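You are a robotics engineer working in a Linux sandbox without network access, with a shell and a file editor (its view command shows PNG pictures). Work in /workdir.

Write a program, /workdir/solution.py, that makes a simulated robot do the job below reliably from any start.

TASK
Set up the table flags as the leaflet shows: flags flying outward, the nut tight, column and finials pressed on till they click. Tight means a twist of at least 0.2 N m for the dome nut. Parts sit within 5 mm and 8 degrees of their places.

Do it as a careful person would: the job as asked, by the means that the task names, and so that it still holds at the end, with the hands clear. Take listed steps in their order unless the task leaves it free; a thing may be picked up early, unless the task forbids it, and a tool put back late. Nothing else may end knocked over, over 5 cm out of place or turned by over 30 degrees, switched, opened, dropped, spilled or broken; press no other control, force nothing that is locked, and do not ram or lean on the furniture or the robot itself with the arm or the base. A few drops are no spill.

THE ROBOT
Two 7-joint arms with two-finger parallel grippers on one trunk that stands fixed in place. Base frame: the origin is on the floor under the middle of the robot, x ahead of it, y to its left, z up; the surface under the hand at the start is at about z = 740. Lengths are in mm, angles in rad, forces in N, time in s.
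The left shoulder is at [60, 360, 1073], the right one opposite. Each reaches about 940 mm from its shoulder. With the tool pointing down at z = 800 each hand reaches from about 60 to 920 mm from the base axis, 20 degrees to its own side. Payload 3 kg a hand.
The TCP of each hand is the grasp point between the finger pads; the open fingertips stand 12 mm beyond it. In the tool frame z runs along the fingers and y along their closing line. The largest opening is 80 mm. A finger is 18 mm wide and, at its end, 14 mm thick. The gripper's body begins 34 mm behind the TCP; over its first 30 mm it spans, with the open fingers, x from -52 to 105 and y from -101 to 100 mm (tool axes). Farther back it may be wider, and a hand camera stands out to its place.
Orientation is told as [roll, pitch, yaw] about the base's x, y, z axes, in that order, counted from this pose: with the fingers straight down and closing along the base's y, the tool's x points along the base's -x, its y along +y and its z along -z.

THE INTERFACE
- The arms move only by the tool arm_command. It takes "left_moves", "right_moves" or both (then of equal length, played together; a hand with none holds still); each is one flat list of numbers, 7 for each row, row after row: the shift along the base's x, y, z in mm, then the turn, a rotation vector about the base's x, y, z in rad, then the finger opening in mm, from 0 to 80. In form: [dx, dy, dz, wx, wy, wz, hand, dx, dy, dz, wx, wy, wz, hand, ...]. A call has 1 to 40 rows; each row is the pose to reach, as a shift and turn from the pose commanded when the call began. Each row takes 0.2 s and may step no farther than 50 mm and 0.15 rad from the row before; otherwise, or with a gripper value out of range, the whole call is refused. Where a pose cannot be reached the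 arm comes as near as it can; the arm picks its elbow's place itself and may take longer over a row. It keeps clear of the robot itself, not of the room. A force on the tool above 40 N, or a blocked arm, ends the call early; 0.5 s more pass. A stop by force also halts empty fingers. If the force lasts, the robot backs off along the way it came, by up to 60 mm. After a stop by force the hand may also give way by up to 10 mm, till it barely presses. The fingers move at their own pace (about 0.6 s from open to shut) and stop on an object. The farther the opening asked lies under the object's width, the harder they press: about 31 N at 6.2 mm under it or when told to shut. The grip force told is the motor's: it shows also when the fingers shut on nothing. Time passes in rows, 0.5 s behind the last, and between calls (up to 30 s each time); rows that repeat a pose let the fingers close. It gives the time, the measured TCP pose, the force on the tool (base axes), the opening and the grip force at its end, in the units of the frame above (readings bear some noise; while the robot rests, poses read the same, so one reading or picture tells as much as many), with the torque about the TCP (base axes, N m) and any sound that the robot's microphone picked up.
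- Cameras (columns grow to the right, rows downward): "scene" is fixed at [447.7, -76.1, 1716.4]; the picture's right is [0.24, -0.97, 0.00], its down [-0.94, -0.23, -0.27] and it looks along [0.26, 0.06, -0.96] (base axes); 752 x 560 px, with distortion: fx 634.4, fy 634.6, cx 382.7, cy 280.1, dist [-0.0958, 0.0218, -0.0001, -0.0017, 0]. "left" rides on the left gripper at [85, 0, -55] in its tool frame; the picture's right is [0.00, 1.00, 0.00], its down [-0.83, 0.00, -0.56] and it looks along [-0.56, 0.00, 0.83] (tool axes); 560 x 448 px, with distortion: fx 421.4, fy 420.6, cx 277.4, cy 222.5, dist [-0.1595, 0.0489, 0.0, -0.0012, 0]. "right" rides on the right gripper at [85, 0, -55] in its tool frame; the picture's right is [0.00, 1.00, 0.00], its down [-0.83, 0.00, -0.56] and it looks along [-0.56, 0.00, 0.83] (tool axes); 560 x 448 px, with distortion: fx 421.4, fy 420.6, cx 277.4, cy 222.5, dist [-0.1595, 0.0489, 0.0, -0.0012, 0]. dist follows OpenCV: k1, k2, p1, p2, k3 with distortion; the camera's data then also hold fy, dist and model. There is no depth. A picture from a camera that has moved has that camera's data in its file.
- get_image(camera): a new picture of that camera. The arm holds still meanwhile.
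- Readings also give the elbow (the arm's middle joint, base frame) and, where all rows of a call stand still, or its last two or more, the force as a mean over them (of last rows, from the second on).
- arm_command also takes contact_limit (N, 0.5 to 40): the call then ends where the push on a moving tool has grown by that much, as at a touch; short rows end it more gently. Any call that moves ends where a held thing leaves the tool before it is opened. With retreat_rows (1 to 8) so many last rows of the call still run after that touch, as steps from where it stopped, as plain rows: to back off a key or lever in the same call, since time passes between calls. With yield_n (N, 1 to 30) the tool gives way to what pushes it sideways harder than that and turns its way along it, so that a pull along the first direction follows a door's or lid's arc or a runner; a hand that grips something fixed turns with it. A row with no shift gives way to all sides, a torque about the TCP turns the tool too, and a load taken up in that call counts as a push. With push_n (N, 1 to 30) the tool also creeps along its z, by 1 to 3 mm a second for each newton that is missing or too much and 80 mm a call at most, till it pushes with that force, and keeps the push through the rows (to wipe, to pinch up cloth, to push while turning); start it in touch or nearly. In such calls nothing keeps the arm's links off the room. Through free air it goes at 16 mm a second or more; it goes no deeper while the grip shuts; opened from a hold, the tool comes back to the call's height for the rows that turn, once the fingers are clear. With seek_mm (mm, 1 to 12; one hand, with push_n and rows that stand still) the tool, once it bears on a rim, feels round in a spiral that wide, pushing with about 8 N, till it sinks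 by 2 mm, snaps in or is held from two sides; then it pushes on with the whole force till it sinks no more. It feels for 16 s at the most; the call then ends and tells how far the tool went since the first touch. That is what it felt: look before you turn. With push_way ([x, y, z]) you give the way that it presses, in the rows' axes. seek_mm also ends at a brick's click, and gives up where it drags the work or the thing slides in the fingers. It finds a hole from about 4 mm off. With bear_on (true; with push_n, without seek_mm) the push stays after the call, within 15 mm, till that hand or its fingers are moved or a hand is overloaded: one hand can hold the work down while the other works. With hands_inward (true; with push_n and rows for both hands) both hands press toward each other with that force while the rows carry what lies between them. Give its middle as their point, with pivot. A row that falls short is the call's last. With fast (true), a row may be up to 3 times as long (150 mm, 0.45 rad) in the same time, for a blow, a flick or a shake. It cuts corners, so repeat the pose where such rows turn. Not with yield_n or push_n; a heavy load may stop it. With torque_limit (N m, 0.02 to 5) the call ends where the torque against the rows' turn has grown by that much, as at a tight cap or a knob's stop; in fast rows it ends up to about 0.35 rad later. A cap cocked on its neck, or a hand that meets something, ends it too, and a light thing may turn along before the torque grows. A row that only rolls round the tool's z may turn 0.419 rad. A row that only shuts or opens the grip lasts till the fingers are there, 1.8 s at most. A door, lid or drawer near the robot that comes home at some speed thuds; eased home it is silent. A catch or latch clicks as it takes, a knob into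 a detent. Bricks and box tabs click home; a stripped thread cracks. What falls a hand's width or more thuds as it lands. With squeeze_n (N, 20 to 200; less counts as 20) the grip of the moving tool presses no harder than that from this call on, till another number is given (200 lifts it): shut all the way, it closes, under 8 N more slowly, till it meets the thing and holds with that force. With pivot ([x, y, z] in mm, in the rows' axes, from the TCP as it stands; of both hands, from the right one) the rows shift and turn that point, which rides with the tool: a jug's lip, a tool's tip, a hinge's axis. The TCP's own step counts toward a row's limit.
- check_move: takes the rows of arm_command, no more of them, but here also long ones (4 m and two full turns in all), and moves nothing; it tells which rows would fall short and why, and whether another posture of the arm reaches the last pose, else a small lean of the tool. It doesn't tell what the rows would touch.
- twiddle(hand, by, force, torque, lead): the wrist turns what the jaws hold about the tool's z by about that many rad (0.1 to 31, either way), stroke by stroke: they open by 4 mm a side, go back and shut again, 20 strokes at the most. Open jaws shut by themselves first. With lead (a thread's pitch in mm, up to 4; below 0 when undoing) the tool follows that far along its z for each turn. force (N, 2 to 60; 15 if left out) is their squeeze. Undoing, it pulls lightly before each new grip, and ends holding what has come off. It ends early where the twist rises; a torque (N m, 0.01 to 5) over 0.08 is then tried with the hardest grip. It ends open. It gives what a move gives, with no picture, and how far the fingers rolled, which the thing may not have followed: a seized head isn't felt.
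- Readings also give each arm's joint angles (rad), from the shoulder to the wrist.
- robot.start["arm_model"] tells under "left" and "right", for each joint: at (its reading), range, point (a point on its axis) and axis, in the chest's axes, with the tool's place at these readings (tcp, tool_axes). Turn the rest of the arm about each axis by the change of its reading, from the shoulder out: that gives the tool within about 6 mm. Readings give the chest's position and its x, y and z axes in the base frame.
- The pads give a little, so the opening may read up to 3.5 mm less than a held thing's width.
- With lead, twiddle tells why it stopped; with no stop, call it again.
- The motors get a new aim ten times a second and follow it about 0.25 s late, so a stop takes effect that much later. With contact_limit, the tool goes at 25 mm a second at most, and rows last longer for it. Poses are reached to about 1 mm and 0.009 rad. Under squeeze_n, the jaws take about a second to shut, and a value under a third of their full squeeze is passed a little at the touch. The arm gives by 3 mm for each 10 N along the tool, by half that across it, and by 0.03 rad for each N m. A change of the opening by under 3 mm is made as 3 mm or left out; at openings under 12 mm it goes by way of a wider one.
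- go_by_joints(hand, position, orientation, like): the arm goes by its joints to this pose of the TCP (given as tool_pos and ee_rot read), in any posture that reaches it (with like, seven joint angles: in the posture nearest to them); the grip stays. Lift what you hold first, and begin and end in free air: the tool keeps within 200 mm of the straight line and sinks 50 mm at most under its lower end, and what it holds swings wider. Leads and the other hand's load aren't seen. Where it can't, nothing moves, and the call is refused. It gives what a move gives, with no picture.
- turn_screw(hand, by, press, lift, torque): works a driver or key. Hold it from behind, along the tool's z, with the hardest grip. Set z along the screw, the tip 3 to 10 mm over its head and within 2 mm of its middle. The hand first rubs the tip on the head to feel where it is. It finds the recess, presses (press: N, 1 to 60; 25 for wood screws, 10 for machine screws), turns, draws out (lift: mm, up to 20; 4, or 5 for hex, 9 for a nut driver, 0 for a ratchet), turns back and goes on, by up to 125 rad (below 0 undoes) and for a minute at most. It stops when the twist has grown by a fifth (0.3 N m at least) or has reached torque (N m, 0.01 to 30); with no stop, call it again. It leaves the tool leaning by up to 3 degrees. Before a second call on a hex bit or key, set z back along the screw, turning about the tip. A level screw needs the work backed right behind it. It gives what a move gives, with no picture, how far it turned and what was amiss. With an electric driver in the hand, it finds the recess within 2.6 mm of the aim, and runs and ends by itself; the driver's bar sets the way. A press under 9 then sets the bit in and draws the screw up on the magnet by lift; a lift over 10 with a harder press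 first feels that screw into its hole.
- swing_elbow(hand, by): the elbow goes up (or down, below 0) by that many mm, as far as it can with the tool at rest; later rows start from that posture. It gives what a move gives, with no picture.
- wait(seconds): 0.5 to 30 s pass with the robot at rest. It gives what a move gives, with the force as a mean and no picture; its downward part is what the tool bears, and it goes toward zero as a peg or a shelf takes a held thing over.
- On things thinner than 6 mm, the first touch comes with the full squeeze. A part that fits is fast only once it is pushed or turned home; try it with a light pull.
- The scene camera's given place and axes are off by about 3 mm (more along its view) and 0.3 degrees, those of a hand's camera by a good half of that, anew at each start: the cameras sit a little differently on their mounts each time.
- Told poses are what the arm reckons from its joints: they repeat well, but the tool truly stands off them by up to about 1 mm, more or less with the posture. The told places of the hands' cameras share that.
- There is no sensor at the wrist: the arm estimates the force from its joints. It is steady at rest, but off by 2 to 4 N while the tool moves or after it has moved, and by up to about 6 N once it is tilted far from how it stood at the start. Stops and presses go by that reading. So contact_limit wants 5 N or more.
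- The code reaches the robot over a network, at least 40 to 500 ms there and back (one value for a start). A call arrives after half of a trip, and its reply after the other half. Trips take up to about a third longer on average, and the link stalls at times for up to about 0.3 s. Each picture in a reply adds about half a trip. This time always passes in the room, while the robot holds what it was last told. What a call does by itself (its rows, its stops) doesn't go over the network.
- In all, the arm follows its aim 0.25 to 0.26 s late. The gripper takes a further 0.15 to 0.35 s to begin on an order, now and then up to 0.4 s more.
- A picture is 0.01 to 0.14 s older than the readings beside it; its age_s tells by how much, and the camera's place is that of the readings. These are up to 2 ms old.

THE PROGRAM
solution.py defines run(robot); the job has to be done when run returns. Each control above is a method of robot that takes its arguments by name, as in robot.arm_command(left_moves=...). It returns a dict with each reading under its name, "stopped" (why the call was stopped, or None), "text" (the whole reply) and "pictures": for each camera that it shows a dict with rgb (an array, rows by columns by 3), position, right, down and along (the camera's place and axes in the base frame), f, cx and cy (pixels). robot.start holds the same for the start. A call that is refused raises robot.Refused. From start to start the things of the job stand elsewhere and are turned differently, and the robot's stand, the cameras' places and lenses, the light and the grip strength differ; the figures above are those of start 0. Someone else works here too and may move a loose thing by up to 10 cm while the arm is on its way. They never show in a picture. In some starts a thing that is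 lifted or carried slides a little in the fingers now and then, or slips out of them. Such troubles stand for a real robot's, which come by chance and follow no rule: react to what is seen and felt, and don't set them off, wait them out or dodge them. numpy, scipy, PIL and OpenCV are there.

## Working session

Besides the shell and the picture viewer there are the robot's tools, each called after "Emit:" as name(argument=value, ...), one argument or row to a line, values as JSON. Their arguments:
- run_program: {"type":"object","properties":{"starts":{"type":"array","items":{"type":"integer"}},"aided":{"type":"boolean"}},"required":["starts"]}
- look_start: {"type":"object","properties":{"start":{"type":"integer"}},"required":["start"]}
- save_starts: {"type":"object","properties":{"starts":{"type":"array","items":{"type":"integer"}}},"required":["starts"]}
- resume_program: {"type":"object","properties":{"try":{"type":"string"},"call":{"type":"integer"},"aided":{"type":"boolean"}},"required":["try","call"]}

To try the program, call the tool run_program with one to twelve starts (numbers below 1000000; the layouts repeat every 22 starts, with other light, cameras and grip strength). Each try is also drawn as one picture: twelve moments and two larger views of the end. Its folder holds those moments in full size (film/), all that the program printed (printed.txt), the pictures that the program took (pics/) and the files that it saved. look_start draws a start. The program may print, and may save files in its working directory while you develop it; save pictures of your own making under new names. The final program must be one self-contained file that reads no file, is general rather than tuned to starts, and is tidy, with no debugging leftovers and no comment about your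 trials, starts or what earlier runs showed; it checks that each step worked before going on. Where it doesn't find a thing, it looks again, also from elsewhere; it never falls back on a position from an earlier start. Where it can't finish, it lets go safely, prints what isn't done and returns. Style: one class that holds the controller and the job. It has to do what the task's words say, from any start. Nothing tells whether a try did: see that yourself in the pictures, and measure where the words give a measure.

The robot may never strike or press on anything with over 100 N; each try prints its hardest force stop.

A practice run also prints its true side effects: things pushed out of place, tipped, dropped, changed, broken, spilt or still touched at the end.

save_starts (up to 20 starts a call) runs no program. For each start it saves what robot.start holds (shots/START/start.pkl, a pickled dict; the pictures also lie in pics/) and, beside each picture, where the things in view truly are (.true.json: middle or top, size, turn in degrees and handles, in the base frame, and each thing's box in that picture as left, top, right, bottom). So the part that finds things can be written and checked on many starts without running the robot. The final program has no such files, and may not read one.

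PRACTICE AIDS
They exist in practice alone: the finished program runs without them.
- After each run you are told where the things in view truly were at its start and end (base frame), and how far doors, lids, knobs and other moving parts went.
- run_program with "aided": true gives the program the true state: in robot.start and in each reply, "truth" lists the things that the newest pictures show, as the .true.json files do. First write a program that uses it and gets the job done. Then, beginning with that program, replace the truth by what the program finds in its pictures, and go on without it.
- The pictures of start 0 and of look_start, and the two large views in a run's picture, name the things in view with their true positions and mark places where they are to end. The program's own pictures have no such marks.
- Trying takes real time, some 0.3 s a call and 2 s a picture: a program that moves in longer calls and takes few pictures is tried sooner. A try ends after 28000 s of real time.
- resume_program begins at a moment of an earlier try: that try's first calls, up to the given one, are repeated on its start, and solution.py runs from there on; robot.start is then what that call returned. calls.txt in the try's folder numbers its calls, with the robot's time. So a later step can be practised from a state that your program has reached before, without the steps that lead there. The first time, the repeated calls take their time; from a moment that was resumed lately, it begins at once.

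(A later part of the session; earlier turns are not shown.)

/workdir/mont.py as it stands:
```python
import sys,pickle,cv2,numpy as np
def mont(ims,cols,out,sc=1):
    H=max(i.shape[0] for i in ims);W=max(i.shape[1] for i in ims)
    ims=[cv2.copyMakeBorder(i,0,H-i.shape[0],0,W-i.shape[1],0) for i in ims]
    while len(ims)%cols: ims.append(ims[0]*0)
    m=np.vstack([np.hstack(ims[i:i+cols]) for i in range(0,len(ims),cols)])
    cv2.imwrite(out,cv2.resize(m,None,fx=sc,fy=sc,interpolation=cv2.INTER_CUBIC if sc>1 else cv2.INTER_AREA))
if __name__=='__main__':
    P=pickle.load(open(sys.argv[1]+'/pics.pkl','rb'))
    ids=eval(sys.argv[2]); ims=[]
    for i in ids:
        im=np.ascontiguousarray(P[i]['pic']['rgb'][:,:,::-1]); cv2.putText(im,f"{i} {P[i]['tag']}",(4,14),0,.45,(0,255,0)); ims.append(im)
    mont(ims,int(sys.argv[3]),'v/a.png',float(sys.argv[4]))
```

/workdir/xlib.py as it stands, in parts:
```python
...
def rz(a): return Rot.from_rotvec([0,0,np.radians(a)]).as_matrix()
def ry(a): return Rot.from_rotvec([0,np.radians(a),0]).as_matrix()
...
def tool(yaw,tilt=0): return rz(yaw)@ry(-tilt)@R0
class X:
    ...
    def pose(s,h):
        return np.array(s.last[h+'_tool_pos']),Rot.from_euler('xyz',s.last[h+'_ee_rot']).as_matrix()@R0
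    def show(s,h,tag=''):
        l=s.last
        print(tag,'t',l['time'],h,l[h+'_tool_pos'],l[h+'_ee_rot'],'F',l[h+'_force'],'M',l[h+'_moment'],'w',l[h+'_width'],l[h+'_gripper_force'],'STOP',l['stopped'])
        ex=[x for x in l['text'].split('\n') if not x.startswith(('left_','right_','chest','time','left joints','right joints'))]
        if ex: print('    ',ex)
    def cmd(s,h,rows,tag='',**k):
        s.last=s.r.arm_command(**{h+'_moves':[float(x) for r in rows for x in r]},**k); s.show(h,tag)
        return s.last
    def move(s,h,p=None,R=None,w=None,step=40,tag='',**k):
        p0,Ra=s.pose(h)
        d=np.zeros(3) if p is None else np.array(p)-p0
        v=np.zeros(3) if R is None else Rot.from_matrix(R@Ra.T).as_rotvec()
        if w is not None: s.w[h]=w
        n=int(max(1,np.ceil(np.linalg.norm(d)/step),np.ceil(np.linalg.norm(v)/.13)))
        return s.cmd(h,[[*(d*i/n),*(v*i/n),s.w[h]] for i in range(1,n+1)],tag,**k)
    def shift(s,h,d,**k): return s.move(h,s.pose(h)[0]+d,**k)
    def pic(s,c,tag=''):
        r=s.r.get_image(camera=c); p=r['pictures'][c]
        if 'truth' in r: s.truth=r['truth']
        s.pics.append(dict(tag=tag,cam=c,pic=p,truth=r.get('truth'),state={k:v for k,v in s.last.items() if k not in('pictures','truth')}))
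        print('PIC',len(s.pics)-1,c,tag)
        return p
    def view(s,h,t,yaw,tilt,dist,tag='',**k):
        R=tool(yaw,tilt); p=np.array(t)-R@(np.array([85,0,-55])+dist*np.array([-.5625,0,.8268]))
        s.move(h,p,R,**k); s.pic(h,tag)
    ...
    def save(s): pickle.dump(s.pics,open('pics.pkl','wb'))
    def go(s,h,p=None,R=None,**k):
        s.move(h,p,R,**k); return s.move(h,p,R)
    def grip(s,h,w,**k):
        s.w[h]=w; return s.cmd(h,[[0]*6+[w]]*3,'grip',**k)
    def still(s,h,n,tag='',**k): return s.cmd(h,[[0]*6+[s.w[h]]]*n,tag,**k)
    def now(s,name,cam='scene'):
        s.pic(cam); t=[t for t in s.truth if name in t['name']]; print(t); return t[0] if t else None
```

View /workdir/v/a.png

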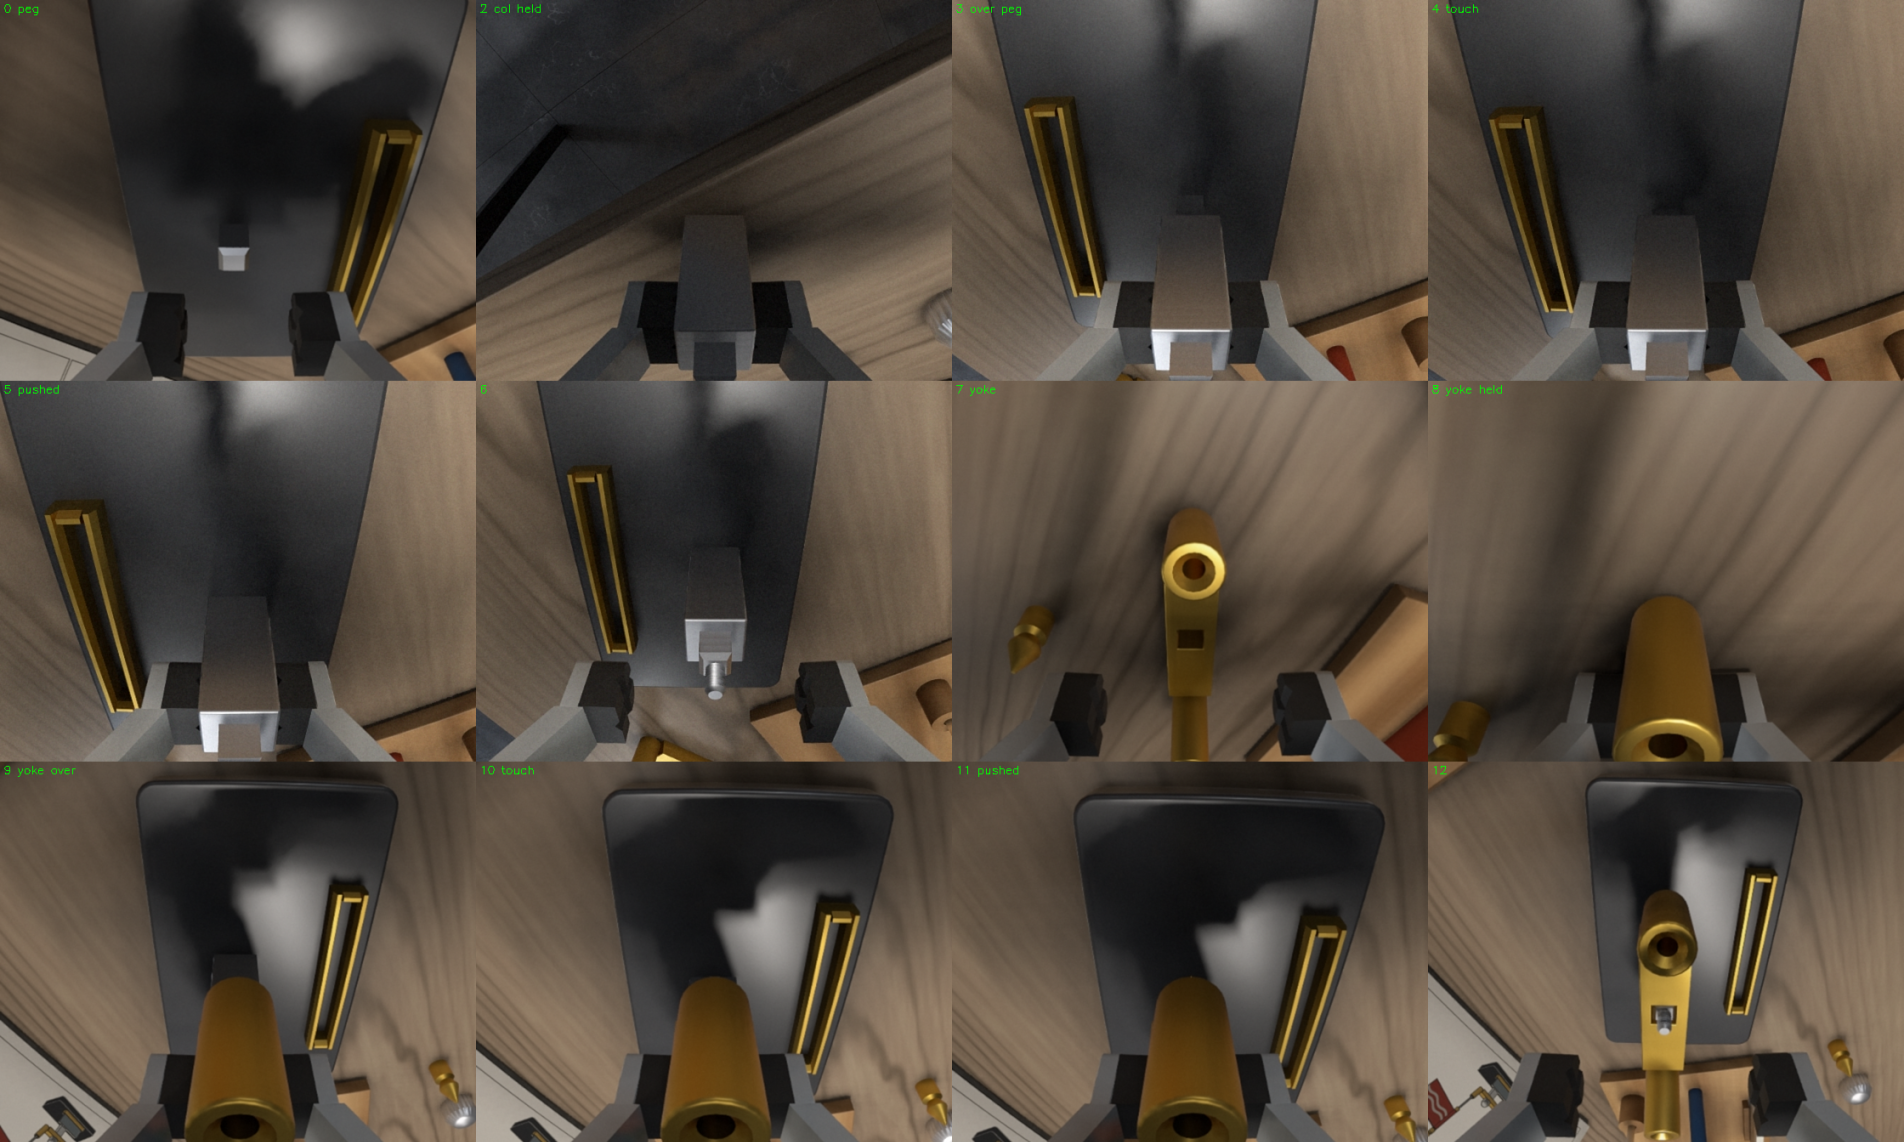

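```bash
cd /workdir; sed -n 62,66p runs/005_start0/printed.txt | cut -c1-300; tail -2 runs/005_start0/calls.txt
sed -i "s/'left joints','right joints'/'left joints','right joints','stops so far','stopped in'/" xlib.py
python3 - <<'E'
s=open('/workdir/xlib.py').read()
s=s.replace("return s.cmd(h,[[*(d*i/n),*(v*i/n),s.w[h]] for i in range(1,n+1)],tag,**k)",
"""u=np.arange(1,n+1)/n
        if not k: n=min(40,int(n*1.5)+2); u=.5-.5*np.cos(np.pi*np.arange(1,n+1)/n)
        return s.cmd(h,[[*(d*i),*(v*i),s.w[h]] for i in u],tag,**k)""")
open('/workdir/xlib.py','w').write(s)
E
cat xlib.py > solution.py; cat >> solution.py <<'E'
def run(robot):
    x=X(robot)
    try:
        L,R='left','right'
        print(robot.check_move(left_moves=[100,0,0,0,0,0,80,600,0,0,0,0,0,80]))
        x.go(L,[621,159,900],tool(-10),w=50); x.go(L,[621,159,753.5]); x.grip(L,0); x.pic(L,'nut held')
        x.shift(L,[0,0,250]); x.move(L,[725,-55,1000],tool(-23)); x.go(L,[725,-55,824+13.5+5],tool(-23)); x.pic(L,'over')
        x.move(L,[725,-55,815+13],contact_limit=6,step=2,tag='touch'); x.pic(L,'touch')
        for k in range(2):
            x.last=robot.twiddle(hand=L,by=31,force=20,torque=.3,lead=1.0); x.show(L,'twiddle'); x.w[L]=x.last['left_width']
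            x.now('nut',L); x.now('base',L)
        x.shift(L,[0,0,50]); x.now('nut',L)
    finally: x.save()
E
```

```text
 t 50.0 left [729.1, -52.5, 829.5] [-0.004, 0.0, -1.976] F [1.2, 0.4, 1.2] M [-0.13, 0.04, -0.22] w 49.6 0.1 STOP None
     ['stops so far: 1, the hardest at 40 N']
PIC 6 left 
[{'name': 'square column', 'centre': [729.0, -53.0, 791.0], 'size': [20.0, 20.0, 66.0], 'yaw': 67.0, 'tilt': 0, 'foot_top_z': [758.0, 824.0]}]
 t 51.9 left [728.5, -52.8, 1029.7] [-0.004, -0.002, -1.977] F [1.5, 1.2, -0.8] M [-0.2, 0.05, 0.02] w 49.6 0.0 STOP None
61 103.5 s arm_command
62 106.2 s arm_command
```

Emit:
resume_program(
  try="005_start0",
  call=62,
  aided=true,
)

```text
start 0: the program ran to its end; ended at 257 s after 22 calls; force stops 1, the hardest at 40 N; side effects: none; picture: runs/006_start0/film.png
truly, at the start (base frame, mm): flag stand base middle [743.0, -61.0, 756.0], turned -142.0 degrees; two socket yoke middle [632.0, -236.0, 760.0], turned -66.0 degrees; flag pole middle [808.0, 89.0, 847.0], turned -101.0 degrees; blue flag middle [764.0, 150.0, 789.0], turned 79.0 degrees; flag pole middle [822.0, -203.0, 847.0], turned -85.0 degrees; red flag middle [772.0, -256.0, 789.0], turned -85.0 degrees; welcome sign middle [717.0, 154.0, 770.0], turned -101.0 degrees; square column middle [526.0, 90.0, 773.0], turned 148.0 degrees; dome nut middle [621.0, 159.0, 750.0], turned 22.0 degrees; spear finial middle [634.0, 97.0, 755.0], turned -100.0 degrees; spear finial middle [571.0, -263.0, 755.0], turned 167.0 degrees; flag holder middle [768.0, 144.0, 763.0], turned -101.0 degrees; flag holder middle [777.0, -250.0, 763.0], turned -85.0 degrees; thumb nut middle [655.0, 480.0, 748.0], turned 180.0 degrees; grooved post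 middle [775.0, 481.0, 834.0], turned -90.0 degrees
truly, at the end (base frame, mm): flag stand base middle [713.0, -51.0, 756.0], turned -112.0 degrees; two socket yoke middle [725.0, -55.0, 824.0], turned 68.0 degrees; flag pole middle [808.0, 89.0, 847.0], turned -101.0 degrees; blue flag middle [764.0, 150.0, 789.0], turned 79.0 degrees; flag pole middle [822.0, -203.0, 847.0], turned -85.0 degrees; red flag middle [772.0, -256.0, 789.0], turned -85.0 degrees; welcome sign middle [717.0, 154.0, 770.0], turned -101.0 degrees; square column middle [724.0, -55.0, 791.0], turned 68.0 degrees; dome nut middle [724.0, -55.0, 825.0], turned 162.0 degrees; spear finial middle [634.0, 97.0, 755.0], turned -100.0 degrees; spear finial middle [571.0, -263.0, 755.0], turned 167.0 degrees; flag holder middle [777.0, -250.0, 763.0], turned -85.0 degrees; flag holder middle [768.0, 144.0, 763.0], turned -101.0 degrees; leaflet middle [981.0, -75.0, 873.0], turned -86.0 degrees
.6, 0.0, -0.2] M [-0.14, 0.23, -0.18] w 49.6 0.1 STOP None
 t 112.9 left [620.6, 158.5, 753.9] [-0.002, -0.003, -0.173] F [1.2, -0.5, 0.4] M [0.02, 0.3, 0.06] w 49.6 0.2 STOP None
 t 114.2 left [621.3, 159.8, 752.9] [-0.002, -0.003, -0.173] F [1.0, -0.1, -0.3] M [-0.02, 0.15, 0.1] w 49.6 0.1 STOP None
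grip t 115.9 left [621.3, 159.8, 752.9] [-0.002, -0.005, -0.173] F [1.0, 0.1, -0.2] M [-0.03, 0.14, 0.1] w 25.2 30.8 STOP None
PIC 0 left nut held
 t 119.2 left [621.1, 159.6, 1003.4] [-0.004, -0.003, -0.173] F [1.4, 0.8, 1.3] M [-0.22, 0.09, -0.16] w 25.2 30.6 STOP None
 t 122.1 left [724.8, -55.1, 999.7] [0.004, 0.0, -0.401] F [2.2, 0.0, -0.6] M [-0.15, 0.33, -0.06] w 25.2 31.3 STOP None
 t 124.5 left [724.7, -55.5, 843.2] [-0.003, -0.004, -0.401] F [1.9, 0.2, 1.2] M [-0.08, 0.25, 0.05] w 25.2 30.8 STOP None
 t 125.8 left [725.5, -54.4, 842.0] [0.004, 0.003, -0.401] F [2.0, 1.5, 0.6] M [-0.24, 0.11, 0.03] w 25.2 30.4 STOP None
PIC 1 left over
touch t 128.0 left [725.1, -54.8, 833.9] [0.004, 0.002, -0.401] F [1.0, 1.8, 0.6] M [-0.26, 0.0, -0.09] w 25.2 30.8 STOP stopped in row 7 (left hand): the force on the tool changed by as much as was asked; the commanded pose now lies on the row's line, as far along as the tool got
PIC 2 left touch
twiddle t 192.0 left [724.5, -54.2, 831.1] [-0.003, 0.004, 2.206] F [0.9, 0.2, 0.5] M [-0.15, 0.0, -0.06] w 39.2 0.1 STOP None
     ['fingers rolled: 19.373', 'strokes: 7']
PIC 3 left 
[{'name': 'dome nut', 'centre': [725.0, -55.0, 828.0], 'size': [26.0, 26.0, 20.0], 'yaw': -19.0, 'tilt': 0, 'foot_top_z': [818.0, 838.0]}]
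PIC 4 left 
[{'name': 'flag stand base', 'centre': [714.0, -50.0, 756.0], 'size': [170.0, 100.0, 32.0], 'yaw': -112.0, 'tilt': 0, 'foot_top_z': [740.0, 772.0]}]
twiddle t 254.3 left [724.8, -55.2, 828.9] [0.011, -0.004, 2.197] F [0.2, 0.0, 0.5] M [-0.14, -0.05, -0.06] w 40.4 0.1 STOP None
     ['fingers rolled: 15.708', 'strokes: 6']
PIC 5 left 
[{'name': 'dome nut', 'centre': [724.0, -55.0, 825.0], 'size': [26.0, 26.0, 20.0], 'yaw': 162.0, 'tilt': 0, 'foot_top_z': [815.0, 835.0]}]
PIC 6 left 
[{'name': 'flag stand base', 'centre': [713.0, -51.0, 756.0], 'size': [170.0, 100.0, 32.0], 'yaw': -112.0, 'tilt': 0, 'foot_top_z': [740.0, 772.0]}]
 t 256.6 left [724.7, -55.6, 879.2] [0.011, -0.004, 2.199] F [1.9, -0.5, 0.5] M [-0.12, 0.09, -0.15] w 40.4 0.1 STOP None
PIC 7 left 
[{'name': 'dome nut', 'centre': [724.0, -55.0, 825.0], 'size': [26.0, 26.0, 20.0], 'yaw': 162.0, 'tilt': 0, 'foot_top_z': [815.0, 835.0]}]
```

```bash
cd /workdir; d=$(ls -d runs/*|tail -1); echo $d; cat $d/printed.txt | cut -c1-620 | head -14; python3 mont.py $d "[0,1,2,7]" 4 .85; tail -2 $d/calls.txt
```

```text
runs/006_start0
{'stopped': None, 'text': 'left hand would fall short: row 2 (row 2: the arm is stretched; short by 258.0 mm and 0.0 rad; no clear posture reaches the last pose from here)', 'left hand would fall short': 'row 2 (row 2: the arm is stretched; short by 258.0 mm and 0.0 rad; no clear posture reaches the last pose from here)', 'truth': [{'name': 'flag stand base', 'centre': [714.0, -50.0, 756.0], 'size': [170.0, 100.0, 32.0], 'yaw': -112.0, 'tilt': 0, 'foot_top_z': [740.0, 772.0]}, {'name': 'two socket yoke', 'centre': [725.0, -55.0, 824.0], 'size': [120.0, 20.0, 41.0], 'yaw': 69.0, 'tilt': 0, 'foot_top_z': [803.0, 84
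 t 109.4 left [620.5, 158.9, 899.8] [0.002, 0.003, -0.175] F [2.3, 2.2, 1.8] M [-0.28, 0.36, -0.06] w 49.6 0.2 STOP None
 t 110.7 left [621.8, 159.0, 900.2] [-0.004, -0.005, -0.173] F [1.6, 0.0, -0.2] M [-0.14, 0.23, -0.18] w 49.6 0.1 STOP None
 t 112.9 left [620.6, 158.5, 753.9] [-0.002, -0.003, -0.173] F [1.2, -0.5, 0.4] M [0.02, 0.3, 0.06] w 49.6 0.2 STOP None
 t 114.2 left [621.3, 159.8, 752.9] [-0.002, -0.003, -0.173] F [1.0, -0.1, -0.3] M [-0.02, 0.15, 0.1] w 49.6 0.1 STOP None
grip t 115.9 left [621.3, 159.8, 752.9] [-0.002, -0.005, -0.173] F [1.0, 0.1, -0.2] M [-0.03, 0.14, 0.1] w 25.2 30.8 STOP None
PIC 0 left nut held
 t 119.2 left [621.1, 159.6, 1003.4] [-0.004, -0.003, -0.173] F [1.4, 0.8, 1.3] M [-0.22, 0.09, -0.16] w 25.2 30.6 STOP None
 t 122.1 left [724.8, -55.1, 999.7] [0.004, 0.0, -0.401] F [2.2, 0.0, -0.6] M [-0.15, 0.33, -0.06] w 25.2 31.3 STOP None
 t 124.5 left [724.7, -55.5, 843.2] [-0.003, -0.004, -0.401] F [1.9, 0.2, 1.2] M [-0.08, 0.25, 0.05] w 25.2 30.8 STOP None
 t 125.8 left [725.5, -54.4, 842.0] [0.004, 0.003, -0.401] F [2.0, 1.5, 0.6] M [-0.24, 0.11, 0.03] w 25.2 30.4 STOP None
PIC 1 left over
touch t 128.0 left [725.1, -54.8, 833.9] [0.004, 0.002, -0.401] F [1.0, 1.8, 0.6] M [-0.26, 0.0, -0.09] w 25.2 30.8 STOP stopped in row 7 (left hand): the force on the tool changed by as much as was asked; the commanded pose now lies on the row's line, as far along as the tool got
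PIC 2 left touch
83 256.6 s arm_command
84 256.8 s get_image
```

View /workdir/v/a.png

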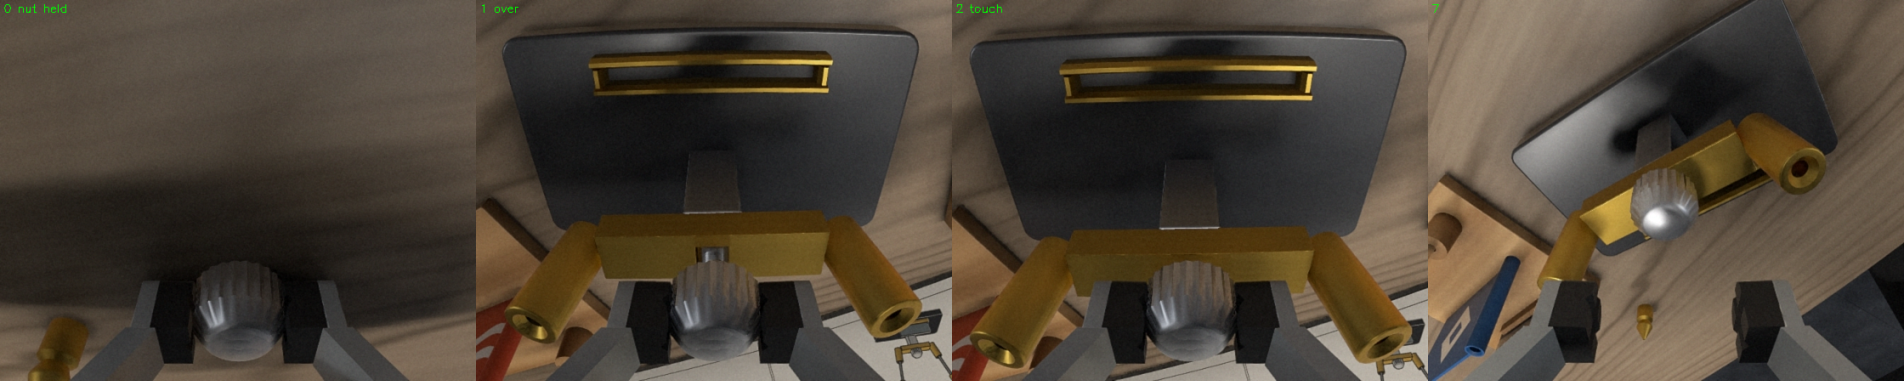

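```bash
cd /workdir; cat xlib.py > solution.py; cat >> solution.py <<'E'
def run(robot):
    x=X(robot)
    try:
        L,R='left','right'
        x.move(L,[724.6,-55,879],tool(60),w=38); x.go(L,[724.6,-55,829]); x.still(L,3); x.grip(L,0)
        for k in range(8):
            r=x.cmd(L,[[0,0,0,0,0,-.05*i,0] for i in range(1,9)],'turn',torque_limit=.3)
            x.still(L,3)
            if r['stopped']: break
        x.now('nut',L); x.now('base',L)
        x.grip(L,38)
        x.last=robot.twiddle(hand=L,by=6,force=20,torque=.3,lead=1.0); x.show(L,'twiddle'); x.w[L]=x.last['left_width']; print(x.last['text'][-400:])
        x.now('nut',L); x.now('base',L)
    finally: x.save()
E
```

```text
(no output)
```

Emit:
resume_program(
  try="006_start0",
  call=84,
  aided=true,
)

```text
start 0: the program ran to its end; ended at 326 s after 27 calls; force stops 0; side effects: none; picture: runs/007_start0/film.png
truly, at the start (base frame, mm): flag stand base middle [743.0, -61.0, 756.0], turned -142.0 degrees; two socket yoke middle [632.0, -236.0, 760.0], turned -66.0 degrees; flag pole middle [808.0, 89.0, 847.0], turned -101.0 degrees; blue flag middle [764.0, 150.0, 789.0], turned 79.0 degrees; flag pole middle [822.0, -203.0, 847.0], turned -85.0 degrees; red flag middle [772.0, -256.0, 789.0], turned -85.0 degrees; welcome sign middle [717.0, 154.0, 770.0], turned -101.0 degrees; square column middle [526.0, 90.0, 773.0], turned 148.0 degrees; dome nut middle [621.0, 159.0, 750.0], turned 22.0 degrees; spear finial middle [634.0, 97.0, 755.0], turned -100.0 degrees; spear finial middle [571.0, -263.0, 755.0], turned 167.0 degrees; flag holder middle [768.0, 144.0, 763.0], turned -101.0 degrees; flag holder middle [777.0, -250.0, 763.0], turned -85.0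 degrees; thumb nut middle [655.0, 480.0, 748.0], turned 180.0 degrees; grooved post middle [775.0, 481.0, 834.0], turned -90.0 degrees
truly, at the end (base frame, mm): flag stand base middle [714.0, -45.0, 756.0], turned -111.0 degrees; two socket yoke middle [725.0, -50.0, 824.0], turned 69.0 degrees; flag pole middle [808.0, 89.0, 847.0], turned -101.0 degrees; blue flag middle [764.0, 150.0, 789.0], turned 79.0 degrees; flag pole middle [822.0, -203.0, 847.0], turned -85.0 degrees; red flag middle [772.0, -256.0, 789.0], turned -85.0 degrees; welcome sign middle [717.0, 154.0, 770.0], turned -101.0 degrees; square column middle [725.0, -50.0, 791.0], turned 69.0 degrees; dome nut middle [725.0, -50.0, 825.0], turned -6.0 degrees; spear finial middle [634.0, 97.0, 755.0], turned -100.0 degrees; spear finial middle [571.0, -263.0, 755.0], turned 167.0 degrees; flag holder middle [768.0, 144.0, 763.0], turned -101.0 degrees; flag holder middle [777.0, -250.0, 763.0], turned -85.0 degrees; leaflet middle [981.0, -75.0, 873.0], turned -86.0 degrees
005, 0.005, 1.702] F [0.9, -3.3, 1.9] M [-0.23, -0.07, -0.08] w 25.2 31.4 STOP None
     ['left hand out of reach, approached as far as the arm can: row 2 (row 2: joint 7 at its end (1 is at the shoulder); short by 0.0 mm and 0.105 rad)']
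 t 279.9 left [724.3, -48.3, 828.9] [-0.005, 0.005, 1.702] F [0.8, -3.4, 1.9] M [-0.22, -0.07, -0.07] w 25.2 31.0 STOP None
turn t 281.0 left [724.3, -48.3, 828.9] [-0.005, 0.005, 1.702] F [0.8, -3.3, 2.0] M [-0.24, -0.07, -0.07] w 25.2 31.2 STOP None
     ['left hand out of reach, approached as far as the arm can: row 2 (row 2: joint 7 at its end (1 is at the shoulder); short by 0.0 mm and 0.105 rad)']
 t 282.2 left [724.3, -48.3, 828.9] [-0.005, 0.005, 1.702] F [0.9, -3.2, 2.0] M [-0.24, -0.08, -0.07] w 25.2 30.7 STOP None
turn t 283.4 left [724.3, -48.2, 828.9] [-0.005, 0.005, 1.702] F [0.9, -3.2, 2.0] M [-0.23, -0.07, -0.07] w 25.2 30.9 STOP None
     ['left hand out of reach, approached as far as the arm can: row 2 (row 2: joint 7 at its end (1 is at the shoulder); short by 0.0 mm and 0.105 rad)']
 t 284.6 left [724.3, -48.2, 828.9] [-0.005, 0.007, 1.702] F [0.8, -3.2, 1.8] M [-0.24, -0.07, -0.08] w 25.2 30.7 STOP None
PIC 0 left 
[{'name': 'dome nut', 'centre': [725.0, -49.0, 825.0], 'size': [26.0, 26.0, 20.0], 'yaw': 162.0, 'tilt': 0, 'foot_top_z': [815.0, 835.0]}]
PIC 1 left 
[{'name': 'flag stand base', 'centre': [714.0, -45.0, 756.0], 'size': [170.0, 100.0, 32.0], 'yaw': -110.0, 'tilt': 0, 'foot_top_z': [740.0, 772.0]}]
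grip t 286.7 left [724.8, -47.1, 829.5] [-0.011, 0.005, 1.701] F [1.0, 0.5, 0.4] M [-0.2, -0.03, -0.04] w 38.0 0.1 STOP None
twiddle t 325.6 left [724.8, -49.9, 829.8] [0.007, -0.003, -1.153] F [0.7, 1.1, 0.9] M [-0.2, -0.02, -0.14] w 39.2 0.0 STOP None
     ['fingers rolled: 6.004', 'strokes: 4']
 0.9]
right_mean force: [-2.27, 1.03, 0.82]
right_moment: [-0.15, -0.25, 0.03]
right_width: 49.6
right_gripper_force: 0.1
right_joint angles: [-0.365, -0.316, 0.372, 2.443, 0.136, 1.005, -0.086]
right_elbow: [47.2, -323.0, 1396.9]
chest position: [0.1, -0.3, 1073.0]
chest axes: [[1.0, 0.0, 0.0], [0.0, 1.0, 0.0], [0.0, 0.0, 1.0]]
stops so far: 1, the hardest at 40 N
fingers rolled: 6.004
strokes: 4
PIC 2 left 
[{'name': 'dome nut', 'centre': [725.0, -50.0, 825.0], 'size': [26.0, 26.0, 20.0], 'yaw': -6.0, 'tilt': 0, 'foot_top_z': [815.0, 835.0]}]
PIC 3 left 
[{'name': 'flag stand base', 'centre': [714.0, -45.0, 756.0], 'size': [170.0, 100.0, 32.0], 'yaw': -111.0, 'tilt': 0, 'foot_top_z': [740.0, 772.0]}]
```

```bash
cd /workdir; d=$(ls -d runs/*|tail -1); echo $d; cat $d/printed.txt | cut -c1-200 | head -18; tail -1 $d/calls.txt
```

```text
runs/007_start0
 t 259.6 left [724.7, -54.1, 879.2] [0.002, 0.002, 1.712] F [1.0, 1.2, 0.6] M [-0.22, 0.09, -0.08] w 37.2 0.0 STOP None
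     ['left hand out of reach, approached as far as the arm can: row 8 (row 8: joint 7 at its end (1 is at the shoulder); short by 0.0 mm and 0.157 rad)']
 t 261.2 left [723.9, -55.4, 828.6] [0.002, 0.002, 1.712] F [1.4, 0.6, -0.8] M [-0.15, 0.11, 0.12] w 37.2 0.1 STOP None
 t 262.6 left [724.8, -54.1, 828.9] [0.002, 0.002, 1.721] F [1.0, 1.0, 0.9] M [-0.23, 0.0, 0.08] w 37.2 0.1 STOP None
 t 264.1 left [724.8, -54.1, 828.9] [0.002, 0.002, 1.721] F [1.0, 1.0, 0.9] M [-0.23, -0.01, 0.07] w 37.2 0.0 STOP None
grip t 265.8 left [724.3, -54.3, 828.9] [0.003, 0.002, 1.721] F [-1.0, 1.0, 0.1] M [-0.23, 0.08, 0.05] w 25.2 31.0 STOP None
turn t 266.6 left [724.3, -54.3, 828.9] [0.003, 0.002, 1.721] F [-1.1, 1.0, 0.1] M [-0.23, 0.07, 0.06] w 25.2 31.2 STOP None
     ['left hand out of reach, approached as far as the arm can: row 1 (row 1: joint 7 at its end (1 is at the shoulder); short by 1.0 mm and 0.052 rad)']
 t 267.9 left [724.3, -54.3, 828.9] [0.003, 0.002, 1.721] F [-1.0, 1.0, 0.1] M [-0.24, 0.07, 0.06] w 25.2 31.4 STOP None
turn t 268.9 left [724.2, -54.1, 829.1] [-0.002, 0.003, 1.71] F [1.2, -2.8, 0.9] M [-0.15, 0.13, 0.03] w 25.2 31.1 STOP None
     ['left hand out of reach, approached as far as the arm can: row 2 (row 2: joint 7 at its end (1 is at the shoulder); short by 1.0 mm and 0.087 rad)']
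 t 270.2 left [724.2, -54.1, 829.1] [0.0, 0.003, 1.71] F [1.4, -3.1, 1.0] M [-0.15, 0.16, 0.01] w 25.2 31.5 STOP None
turn t 271.3 left [723.8, -53.0, 828.9] [-0.002, 0.005, 1.71] F [3.1, -4.5, -0.1] M [-0.25, 0.08, 0.01] w 25.2 31.3 STOP None
     ['left hand out of reach, approached as far as the arm can: row 2 (row 2: joint 7 at its end (1 is at the shoulder); short by 2.0 mm and 0.087 rad)']
 t 272.7 left [723.8, -53.0, 828.9] [0.0, 0.005, 1.71] F [3.2, -4.1, -0.1] M [-0.27, 0.11, 0.01] w 25.2 31.2 STOP None
turn t 273.8 left [723.9, -50.1, 828.9] [-0.005, 0.007, 1.7] F [0.4, -2.8, 0.4] M [-0.35, 0.06, -0.02] w 25.2 30.9 STOP None
     ['left hand out of reach, approached as far as the arm can: row 2 (row 2: joint 7 at its end (1 is at the shoulder); short by 2.0 mm and 0.105 rad)']
 t 275.1 left [723.9, -50.0, 828.9] [-0.005, 0.007, 1.7] F [0.6, -3.3, 0.6] M [-0.32, 0.04, -0.02] w 25.2 31.1 STOP None
111 326.0 s get_image
```

```bash
cd /workdir; cat xlib.py > solution.py; cat >> solution.py <<'E'
def run(robot):
    x=X(robot)
    try:
        L,R='left','right'
        x.w[L]=39
        x.go(L,[725,-50,829.5],tool(40)); x.still(L,3); x.grip(L,0)
        for k in range(8):
            r=x.cmd(L,[[0,0,0,0,0,-.01*i,0] for i in (1,2,3,3,3)],'turn')
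            if k%2: x.pic(L); print([(t['name'],t['yaw']) for t in x.truth if t['name'] in('dome nut','flag stand base')])
        x.grip(L,39);x.grip(L,0)
        x.still(L,4,'push',push_n=15)
        r=x.cmd(L,[[0,0,0,0,0,-.02*i,0] for i in range(1,25)],'turn',push_n=15,torque_limit=.4)
        x.still(L,3)
        x.pic(L); print([(t['name'],t['yaw']) for t in x.truth if t['name'] in('dome nut','flag stand base')])
        x.grip(L,39); x.shift(L,[0,0,50])
    finally: x.save()
E
```

```text
(no output)
```

Emit:
resume_program(
  try="007_start0",
  call=111,
  aided=true,
)

```text
start 0: the program ran to its end; ended at 363 s after 24 calls; force stops 0; side effects: none; picture: runs/008_start0/film.png
truly, at the start (base frame, mm): flag stand base middle [743.0, -61.0, 756.0], turned -142.0 degrees; two socket yoke middle [632.0, -236.0, 760.0], turned -66.0 degrees; flag pole middle [808.0, 89.0, 847.0], turned -101.0 degrees; blue flag middle [764.0, 150.0, 789.0], turned 79.0 degrees; flag pole middle [822.0, -203.0, 847.0], turned -85.0 degrees; red flag middle [772.0, -256.0, 789.0], turned -85.0 degrees; welcome sign middle [717.0, 154.0, 770.0], turned -101.0 degrees; square column middle [526.0, 90.0, 773.0], turned 148.0 degrees; dome nut middle [621.0, 159.0, 750.0], turned 22.0 degrees; spear finial middle [634.0, 97.0, 755.0], turned -100.0 degrees; spear finial middle [571.0, -263.0, 755.0], turned 167.0 degrees; flag holder middle [768.0, 144.0, 763.0], turned -101.0 degrees; flag holder middle [777.0, -250.0, 763.0], turned -85.0 degrees; thumb nut middle [655.0, 480.0, 748.0], turned 180.0 degrees; grooved post middle [775.0, 481.0, 834.0], turned -90.0 degrees
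truly, at the end (base frame, mm): flag stand base middle [714.0, -46.0, 756.0], turned -112.0 degrees; two socket yoke middle [726.0, -50.0, 824.0], turned 69.0 degrees; flag pole middle [808.0, 89.0, 847.0], turned -101.0 degrees; blue flag middle [764.0, 150.0, 789.0], turned 79.0 degrees; flag pole middle [822.0, -203.0, 847.0], turned -85.0 degrees; red flag middle [772.0, -256.0, 789.0], turned -85.0 degrees; welcome sign middle [717.0, 154.0, 770.0], turned -101.0 degrees; square column middle [726.0, -50.0, 791.0], turned 69.0 degrees; dome nut middle [726.0, -50.0, 825.0], turned -12.0 degrees; spear finial middle [634.0, 97.0, 755.0], turned -100.0 degrees; spear finial middle [571.0, -263.0, 755.0], turned 167.0 degrees; flag holder middle [768.0, 144.0, 763.0], turned -101.0 degrees; flag holder middle [777.0, -250.0, 763.0], turned -85.0 degrees; leaflet middle [981.0, -75.0, 873.0], turned -86.0 degrees
ft [724.8, -50.0, 829.2] [0.002, -0.003, 0.696] F [1.8, 0.8, 1.7] M [-0.18, -0.02, -0.15] w 39.2 0.0 STOP None
grip t 336.0 left [724.5, -50.3, 829.2] [0.0, 0.005, 0.697] F [-0.8, 0.8, 1.4] M [0.0, 0.11, -0.14] w 24.8 30.7 STOP None
turn t 337.7 left [724.8, -50.1, 829.2] [0.002, 0.005, 0.674] F [-2.4, 2.0, 1.6] M [-0.14, 0.09, -0.01] w 24.8 31.0 STOP None
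turn t 339.3 left [725.2, -50.0, 829.2] [0.0, 0.002, 0.644] F [0.5, 1.6, 1.0] M [-0.22, 0.01, 0.13] w 24.8 31.3 STOP None
PIC 0 left 
[('flag stand base', -112.0), ('dome nut', -7.0)]
turn t 341.4 left [725.2, -50.0, 829.2] [0.002, 0.0, 0.613] F [1.2, 1.2, 1.0] M [-0.37, 0.12, 0.11] w 24.8 30.7 STOP None
turn t 343.1 left [725.1, -50.0, 829.2] [-0.002, 0.002, 0.585] F [1.2, 0.7, 1.0] M [-0.33, 0.13, 0.16] w 24.8 30.6 STOP None
PIC 1 left 
[('flag stand base', -112.0), ('dome nut', -9.0)]
turn t 345.0 left [725.2, -50.0, 829.2] [-0.002, 0.004, 0.557] F [-0.1, 0.9, 0.3] M [-0.3, 0.05, 0.2] w 24.8 30.9 STOP None
turn t 346.7 left [725.1, -50.0, 829.2] [-0.001, 0.003, 0.529] F [0.7, 0.2, 0.6] M [-0.2, 0.15, 0.21] w 24.8 31.1 STOP None
PIC 2 left 
[('flag stand base', -112.0), ('dome nut', -11.0)]
turn t 348.7 left [725.2, -49.9, 829.2] [-0.002, 0.005, 0.496] F [1.8, 0.7, 0.1] M [-0.2, 0.22, 0.17] w 24.8 31.3 STOP None
turn t 350.4 left [725.2, -49.9, 829.3] [0.002, 0.005, 0.464] F [0.5, 0.3, 0.4] M [-0.14, 0.08, 0.08] w 24.8 31.5 STOP None
PIC 3 left 
[('flag stand base', -112.0), ('dome nut', -11.0)]
grip t 352.1 left [725.2, -49.8, 829.3] [0.001, 0.005, 0.454] F [0.7, 0.3, 0.3] M [-0.12, 0.1, -0.16] w 38.8 0.0 STOP None
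grip t 353.7 left [725.2, -49.8, 829.3] [0.001, 0.005, 0.454] F [0.8, 0.0, 0.2] M [-0.1, 0.11, -0.17] w 24.8 31.1 STOP None
push t 355.2 left [725.4, -50.0, 829.2] [0.0, 0.004, 0.457] F [-6.4, 4.7, 14.8] M [0.03, 0.18, -0.13] w 24.8 30.9 STOP None
turn t 358.7 left [725.9, -49.9, 827.1] [0.0, -0.004, 0.328] F [0.1, 0.5, 2.6] M [-0.06, 0.11, -0.05] w 25.2 31.5 STOP stopped in row 8 (left hand): the torque grew by the amount asked; the commanded pose is now the measured one
 t 360.0 left [725.8, -49.9, 827.1] [0.0, -0.004, 0.328] F [0.9, -0.4, 1.0] M [-0.05, 0.11, -0.07] w 25.2 30.7 STOP None
PIC 4 left 
[('flag stand base', -112.0), ('dome nut', -12.0)]
grip t 361.7 left [725.8, -49.9, 827.1] [0.0, -0.004, 0.328] F [1.0, -0.7, 1.1] M [-0.05, 0.11, -0.08] w 39.2 0.1 STOP None
 t 363.4 left [725.7, -50.0, 876.6] [0.0, -0.002, 0.328] F [1.4, 0.2, 0.5] M [-0.18, 0.12, -0.2] w 39.2 0.0 STOP None
```

```bash
cd /workdir; tail -1 runs/008_start0/calls.txt; sed -i "s/; print(t); return t\[0\]/; print([(a['name'],a['centre'],a['yaw'],a['tilt'],a['foot_top_z']) for a in t]); return t[0]/; s/'STOP',l\['stopped'\])/'STOP',(l['stopped'] or '')[:75])/; s/s.last=s.r.arm_command(\(.*\)); s.show(h,tag)/s.last=s.r.arm_command(\1)\n        if tag or s.last['stopped'] or 'heard' in s.last['text'] or 'reach' in s.last['text']: s.show(h,tag)/; s/        print('PIC'.*//" xlib.py; cat xlib.py > solution.py; cat >> solution.py <<'E'
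def run(robot):
    x=X(robot)
    try:
        L,R='left','right'
        x.w[L]=40;x.w[R]=40
        x.shift(L,[0,0,200]); x.move(L,[600,300,1080],tool(0))
        c=np.array([726,-50,803.]); a=-111.5
        for h,s,pp,fl,fy,fin in ((L,-1,[808,89],[764,150],79,[634,97]),(R,1,[822,-203],[772,-256],-85,[571,-263])):
            Q=rz(a)@ry(12*s); ax=Q[:,2]; foot=c+rz(a)@[44*s,0,1.7]; mouth=foot+38*ax
            Rt=Q@tool(90)
            x.move(h,[*pp,1000],tool(0)); x.go(h,[*pp,965]); x.pic(h,'pole'); x.go(h,[*pp,918]); x.grip(h,0); x.pic(h,'held')
            x.shift(h,[0,0,50]);x.shift(h,[-20,0,50]); x.move(h,mouth+ax*(166+20),Rt); x.go(h,mouth+ax*(166+5),Rt); x.now('pole',h)
            p=x.truth; t=min([t for t in p if t['name']=='flag pole'],key=lambda t:np.linalg.norm(t['centre']-mouth-100*ax))
            e=(mouth+100*ax-t['centre'])*166/71; e-=ax*(e@ax); print('err',e)
            x.go(h,mouth+ax*171+e,Rt); x.pic(h,'over')
            x.move(h,mouth+ax*(166-40)+e,contact_limit=6,step=3,tag='touch'); x.now('pole',h); print('depth',166-(x.pose(h)[0]-mouth)@ax)
            x.grip(h,40); x.shift(h,ax*50); x.now('pole',h); x.move(h,[600,-300*s,1100],tool(0))
        x.move(L,[480,90,1000],tool(0),w=20); x.view(R,[480,90,1070],75,20,330,'hand')
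        x.move(L,R=tool(-90)); x.pic(R,'hand');x.move(L,R=tool(-180)); x.pic(R,'hand'); x.move(L,R=tool(-90));x.move(L,R=tool(0))
        x.move(R,[550,-300,1100],tool(0)); x.move(L,[600,300,1100],tool(0))
    finally: x.save()
E
```

```text
135 363.4 s arm_command
```

Emit:
resume_program(
  try="008_start0",
  call=135,
  aided=true,
)

```text
start 0: the program ran to its end; ended at 473 s after 59 calls; force stops 0; side effects: none; picture: runs/009_start0/film.png
truly, at the start (base frame, mm): flag stand base middle [743.0, -61.0, 756.0], turned -142.0 degrees; two socket yoke middle [632.0, -236.0, 760.0], turned -66.0 degrees; flag pole middle [808.0, 89.0, 847.0], turned -101.0 degrees; blue flag middle [764.0, 150.0, 789.0], turned 79.0 degrees; flag pole middle [822.0, -203.0, 847.0], turned -85.0 degrees; red flag middle [772.0, -256.0, 789.0], turned -85.0 degrees; welcome sign middle [717.0, 154.0, 770.0], turned -101.0 degrees; square column middle [526.0, 90.0, 773.0], turned 148.0 degrees; dome nut middle [621.0, 159.0, 750.0], turned 22.0 degrees; spear finial middle [634.0, 97.0, 755.0], turned -100.0 degrees; spear finial middle [571.0, -263.0, 755.0], turned 167.0 degrees; flag holder middle [768.0, 144.0, 763.0], turned -101.0 degrees; flag holder middle [777.0, -250.0, 763.0], turned -85.0 degrees; thumb nut middle [655.0, 480.0, 748.0], turned 180.0 degrees; grooved post middle [775.0, 481.0, 834.0], turned -90.0 degrees
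truly, at the end (base frame, mm): flag stand base middle [714.0, -46.0, 756.0], turned -112.0 degrees; two socket yoke middle [726.0, -50.0, 824.0], turned 69.0 degrees; flag pole middle [750.0, 11.0, 902.0], turned -123.0 degrees; blue flag middle [764.0, 150.0, 789.0], turned 79.0 degrees; flag pole middle [702.0, -111.0, 902.0], turned -105.0 degrees; red flag middle [772.0, -256.0, 789.0], turned -85.0 degrees; welcome sign middle [717.0, 154.0, 770.0], turned -101.0 degrees; square column middle [726.0, -50.0, 791.0], turned 69.0 degrees; dome nut middle [726.0, -50.0, 825.0], turned -12.0 degrees; spear finial middle [634.0, 97.0, 755.0], turned -100.0 degrees; spear finial middle [571.0, -263.0, 755.0], turned 167.0 degrees; grooved post middle [775.0, 481.0, 834.0], turned -90.0 degrees; thumb nut middle [655.0, 480.0, 748.0], turned 180.0 degrees; grooved post middle [775.0, 546.0, 834.0], turned -90.0 degrees; flag holder middle [768.0, 144.0, 763.0], turned -101.0 degrees; flag holder middle [777.0, -250.0, 763.0], turned -85.0 degrees
 t 366.0 left [724.7, -49.4, 1060.2] [0.0, -0.002, 0.328] F [1.5, -0.4, 0.6] M [-0.09, -0.05, -0.24] w 39.2 0.0 STOP 
     ['left hand out of reach, approached as far as the arm can: row 10 (row 10: the arm is stretched; short by 13.0 mm and 0.0 rad)']
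grip t 381.1 left [808.5, 89.4, 918.6] [0.004, 0.0, 0.002] F [0.9, 1.0, 1.3] M [-0.2, -0.02, -0.09] w 5.6 30.8 STOP 
[('flag pole', [752.0, 18.0, 939.0], -123.0, 12, [845.0, 1034.0]), ('flag pole', [822.0, -203.0, 847.0], -85.0, 2, [752.0, 942.0])]
err [ 1.38482043 -1.14915644  0.11938387]
touch t 396.6 left [756.1, 23.1, 972.2] [-0.211, 0.0, -0.377] F [1.7, 1.2, 2.0] M [-0.08, 0.01, -0.01] w 5.6 31.4 STOP stopped in row 16 (left hand): the force on the tool changed by as much as 
[('flag pole', [750.0, 10.0, 902.0], -123.0, 12, [807.0, 996.0]), ('flag pole', [822.0, -203.0, 847.0], -85.0, 2, [752.0, 942.0])]
depth 32.87396777309661
grip t 398.6 left [756.1, 23.1, 972.1] [-0.211, 0.0, -0.377] F [1.4, 0.7, 1.6] M [-0.12, 0.05, -0.01] w 40.4 0.1 STOP 
[('flag pole', [750.0, 11.0, 902.0], -123.0, 13, [807.0, 996.0]), ('flag pole', [822.0, -203.0, 847.0], -85.0, 2, [752.0, 942.0])]
grip t 415.4 right [821.7, -202.6, 918.0] [0.002, 0.004, 0.0] F [-2.1, 0.5, 0.4] M [-0.11, -0.28, 0.05] w 5.2 31.1 STOP 
[('flag pole', [750.0, 11.0, 902.0], -123.0, 13, [807.0, 996.0]), ('flag pole', [700.0, -117.0, 940.0], -106.0, 12, [846.0, 1035.0])]
err [-1.52462113 -1.54377648 -0.42407846]
touch t 431.0 right [695.9, -124.9, 970.8] [0.213, -0.005, -0.379] F [-1.1, 0.6, 0.0] M [0.04, -0.35, 0.06] w 5.6 31.3 STOP stopped in row 16 (right hand): the force on the tool changed by as much as
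[('flag pole', [750.0, 11.0, 902.0], -123.0, 13, [807.0, 996.0]), ('flag pole', [702.0, -111.0, 902.0], -105.0, 13, [807.0, 996.0])]
depth 33.89517397261778
grip t 433.0 right [695.9, -124.8, 970.8] [0.213, -0.007, -0.379] F [-1.5, 0.0, 0.1] M [-0.02, -0.29, 0.06] w 40.4 0.0 STOP 
[('flag pole', [750.0, 11.0, 902.0], -123.0, 13, [807.0, 996.0]), ('flag pole', [702.0, -111.0, 902.0], -105.0, 13, [807.0, 996.0])]
```

```bash
cd /workdir; d=$(ls -d runs/*|tail -1); echo $d; python3 mont.py $d "[0,1,3,4,5,9,12,13,14]" 3 1; tail -1 $d/calls.txt
```

```text
runs/009_start0
194 472.9 s arm_command
```

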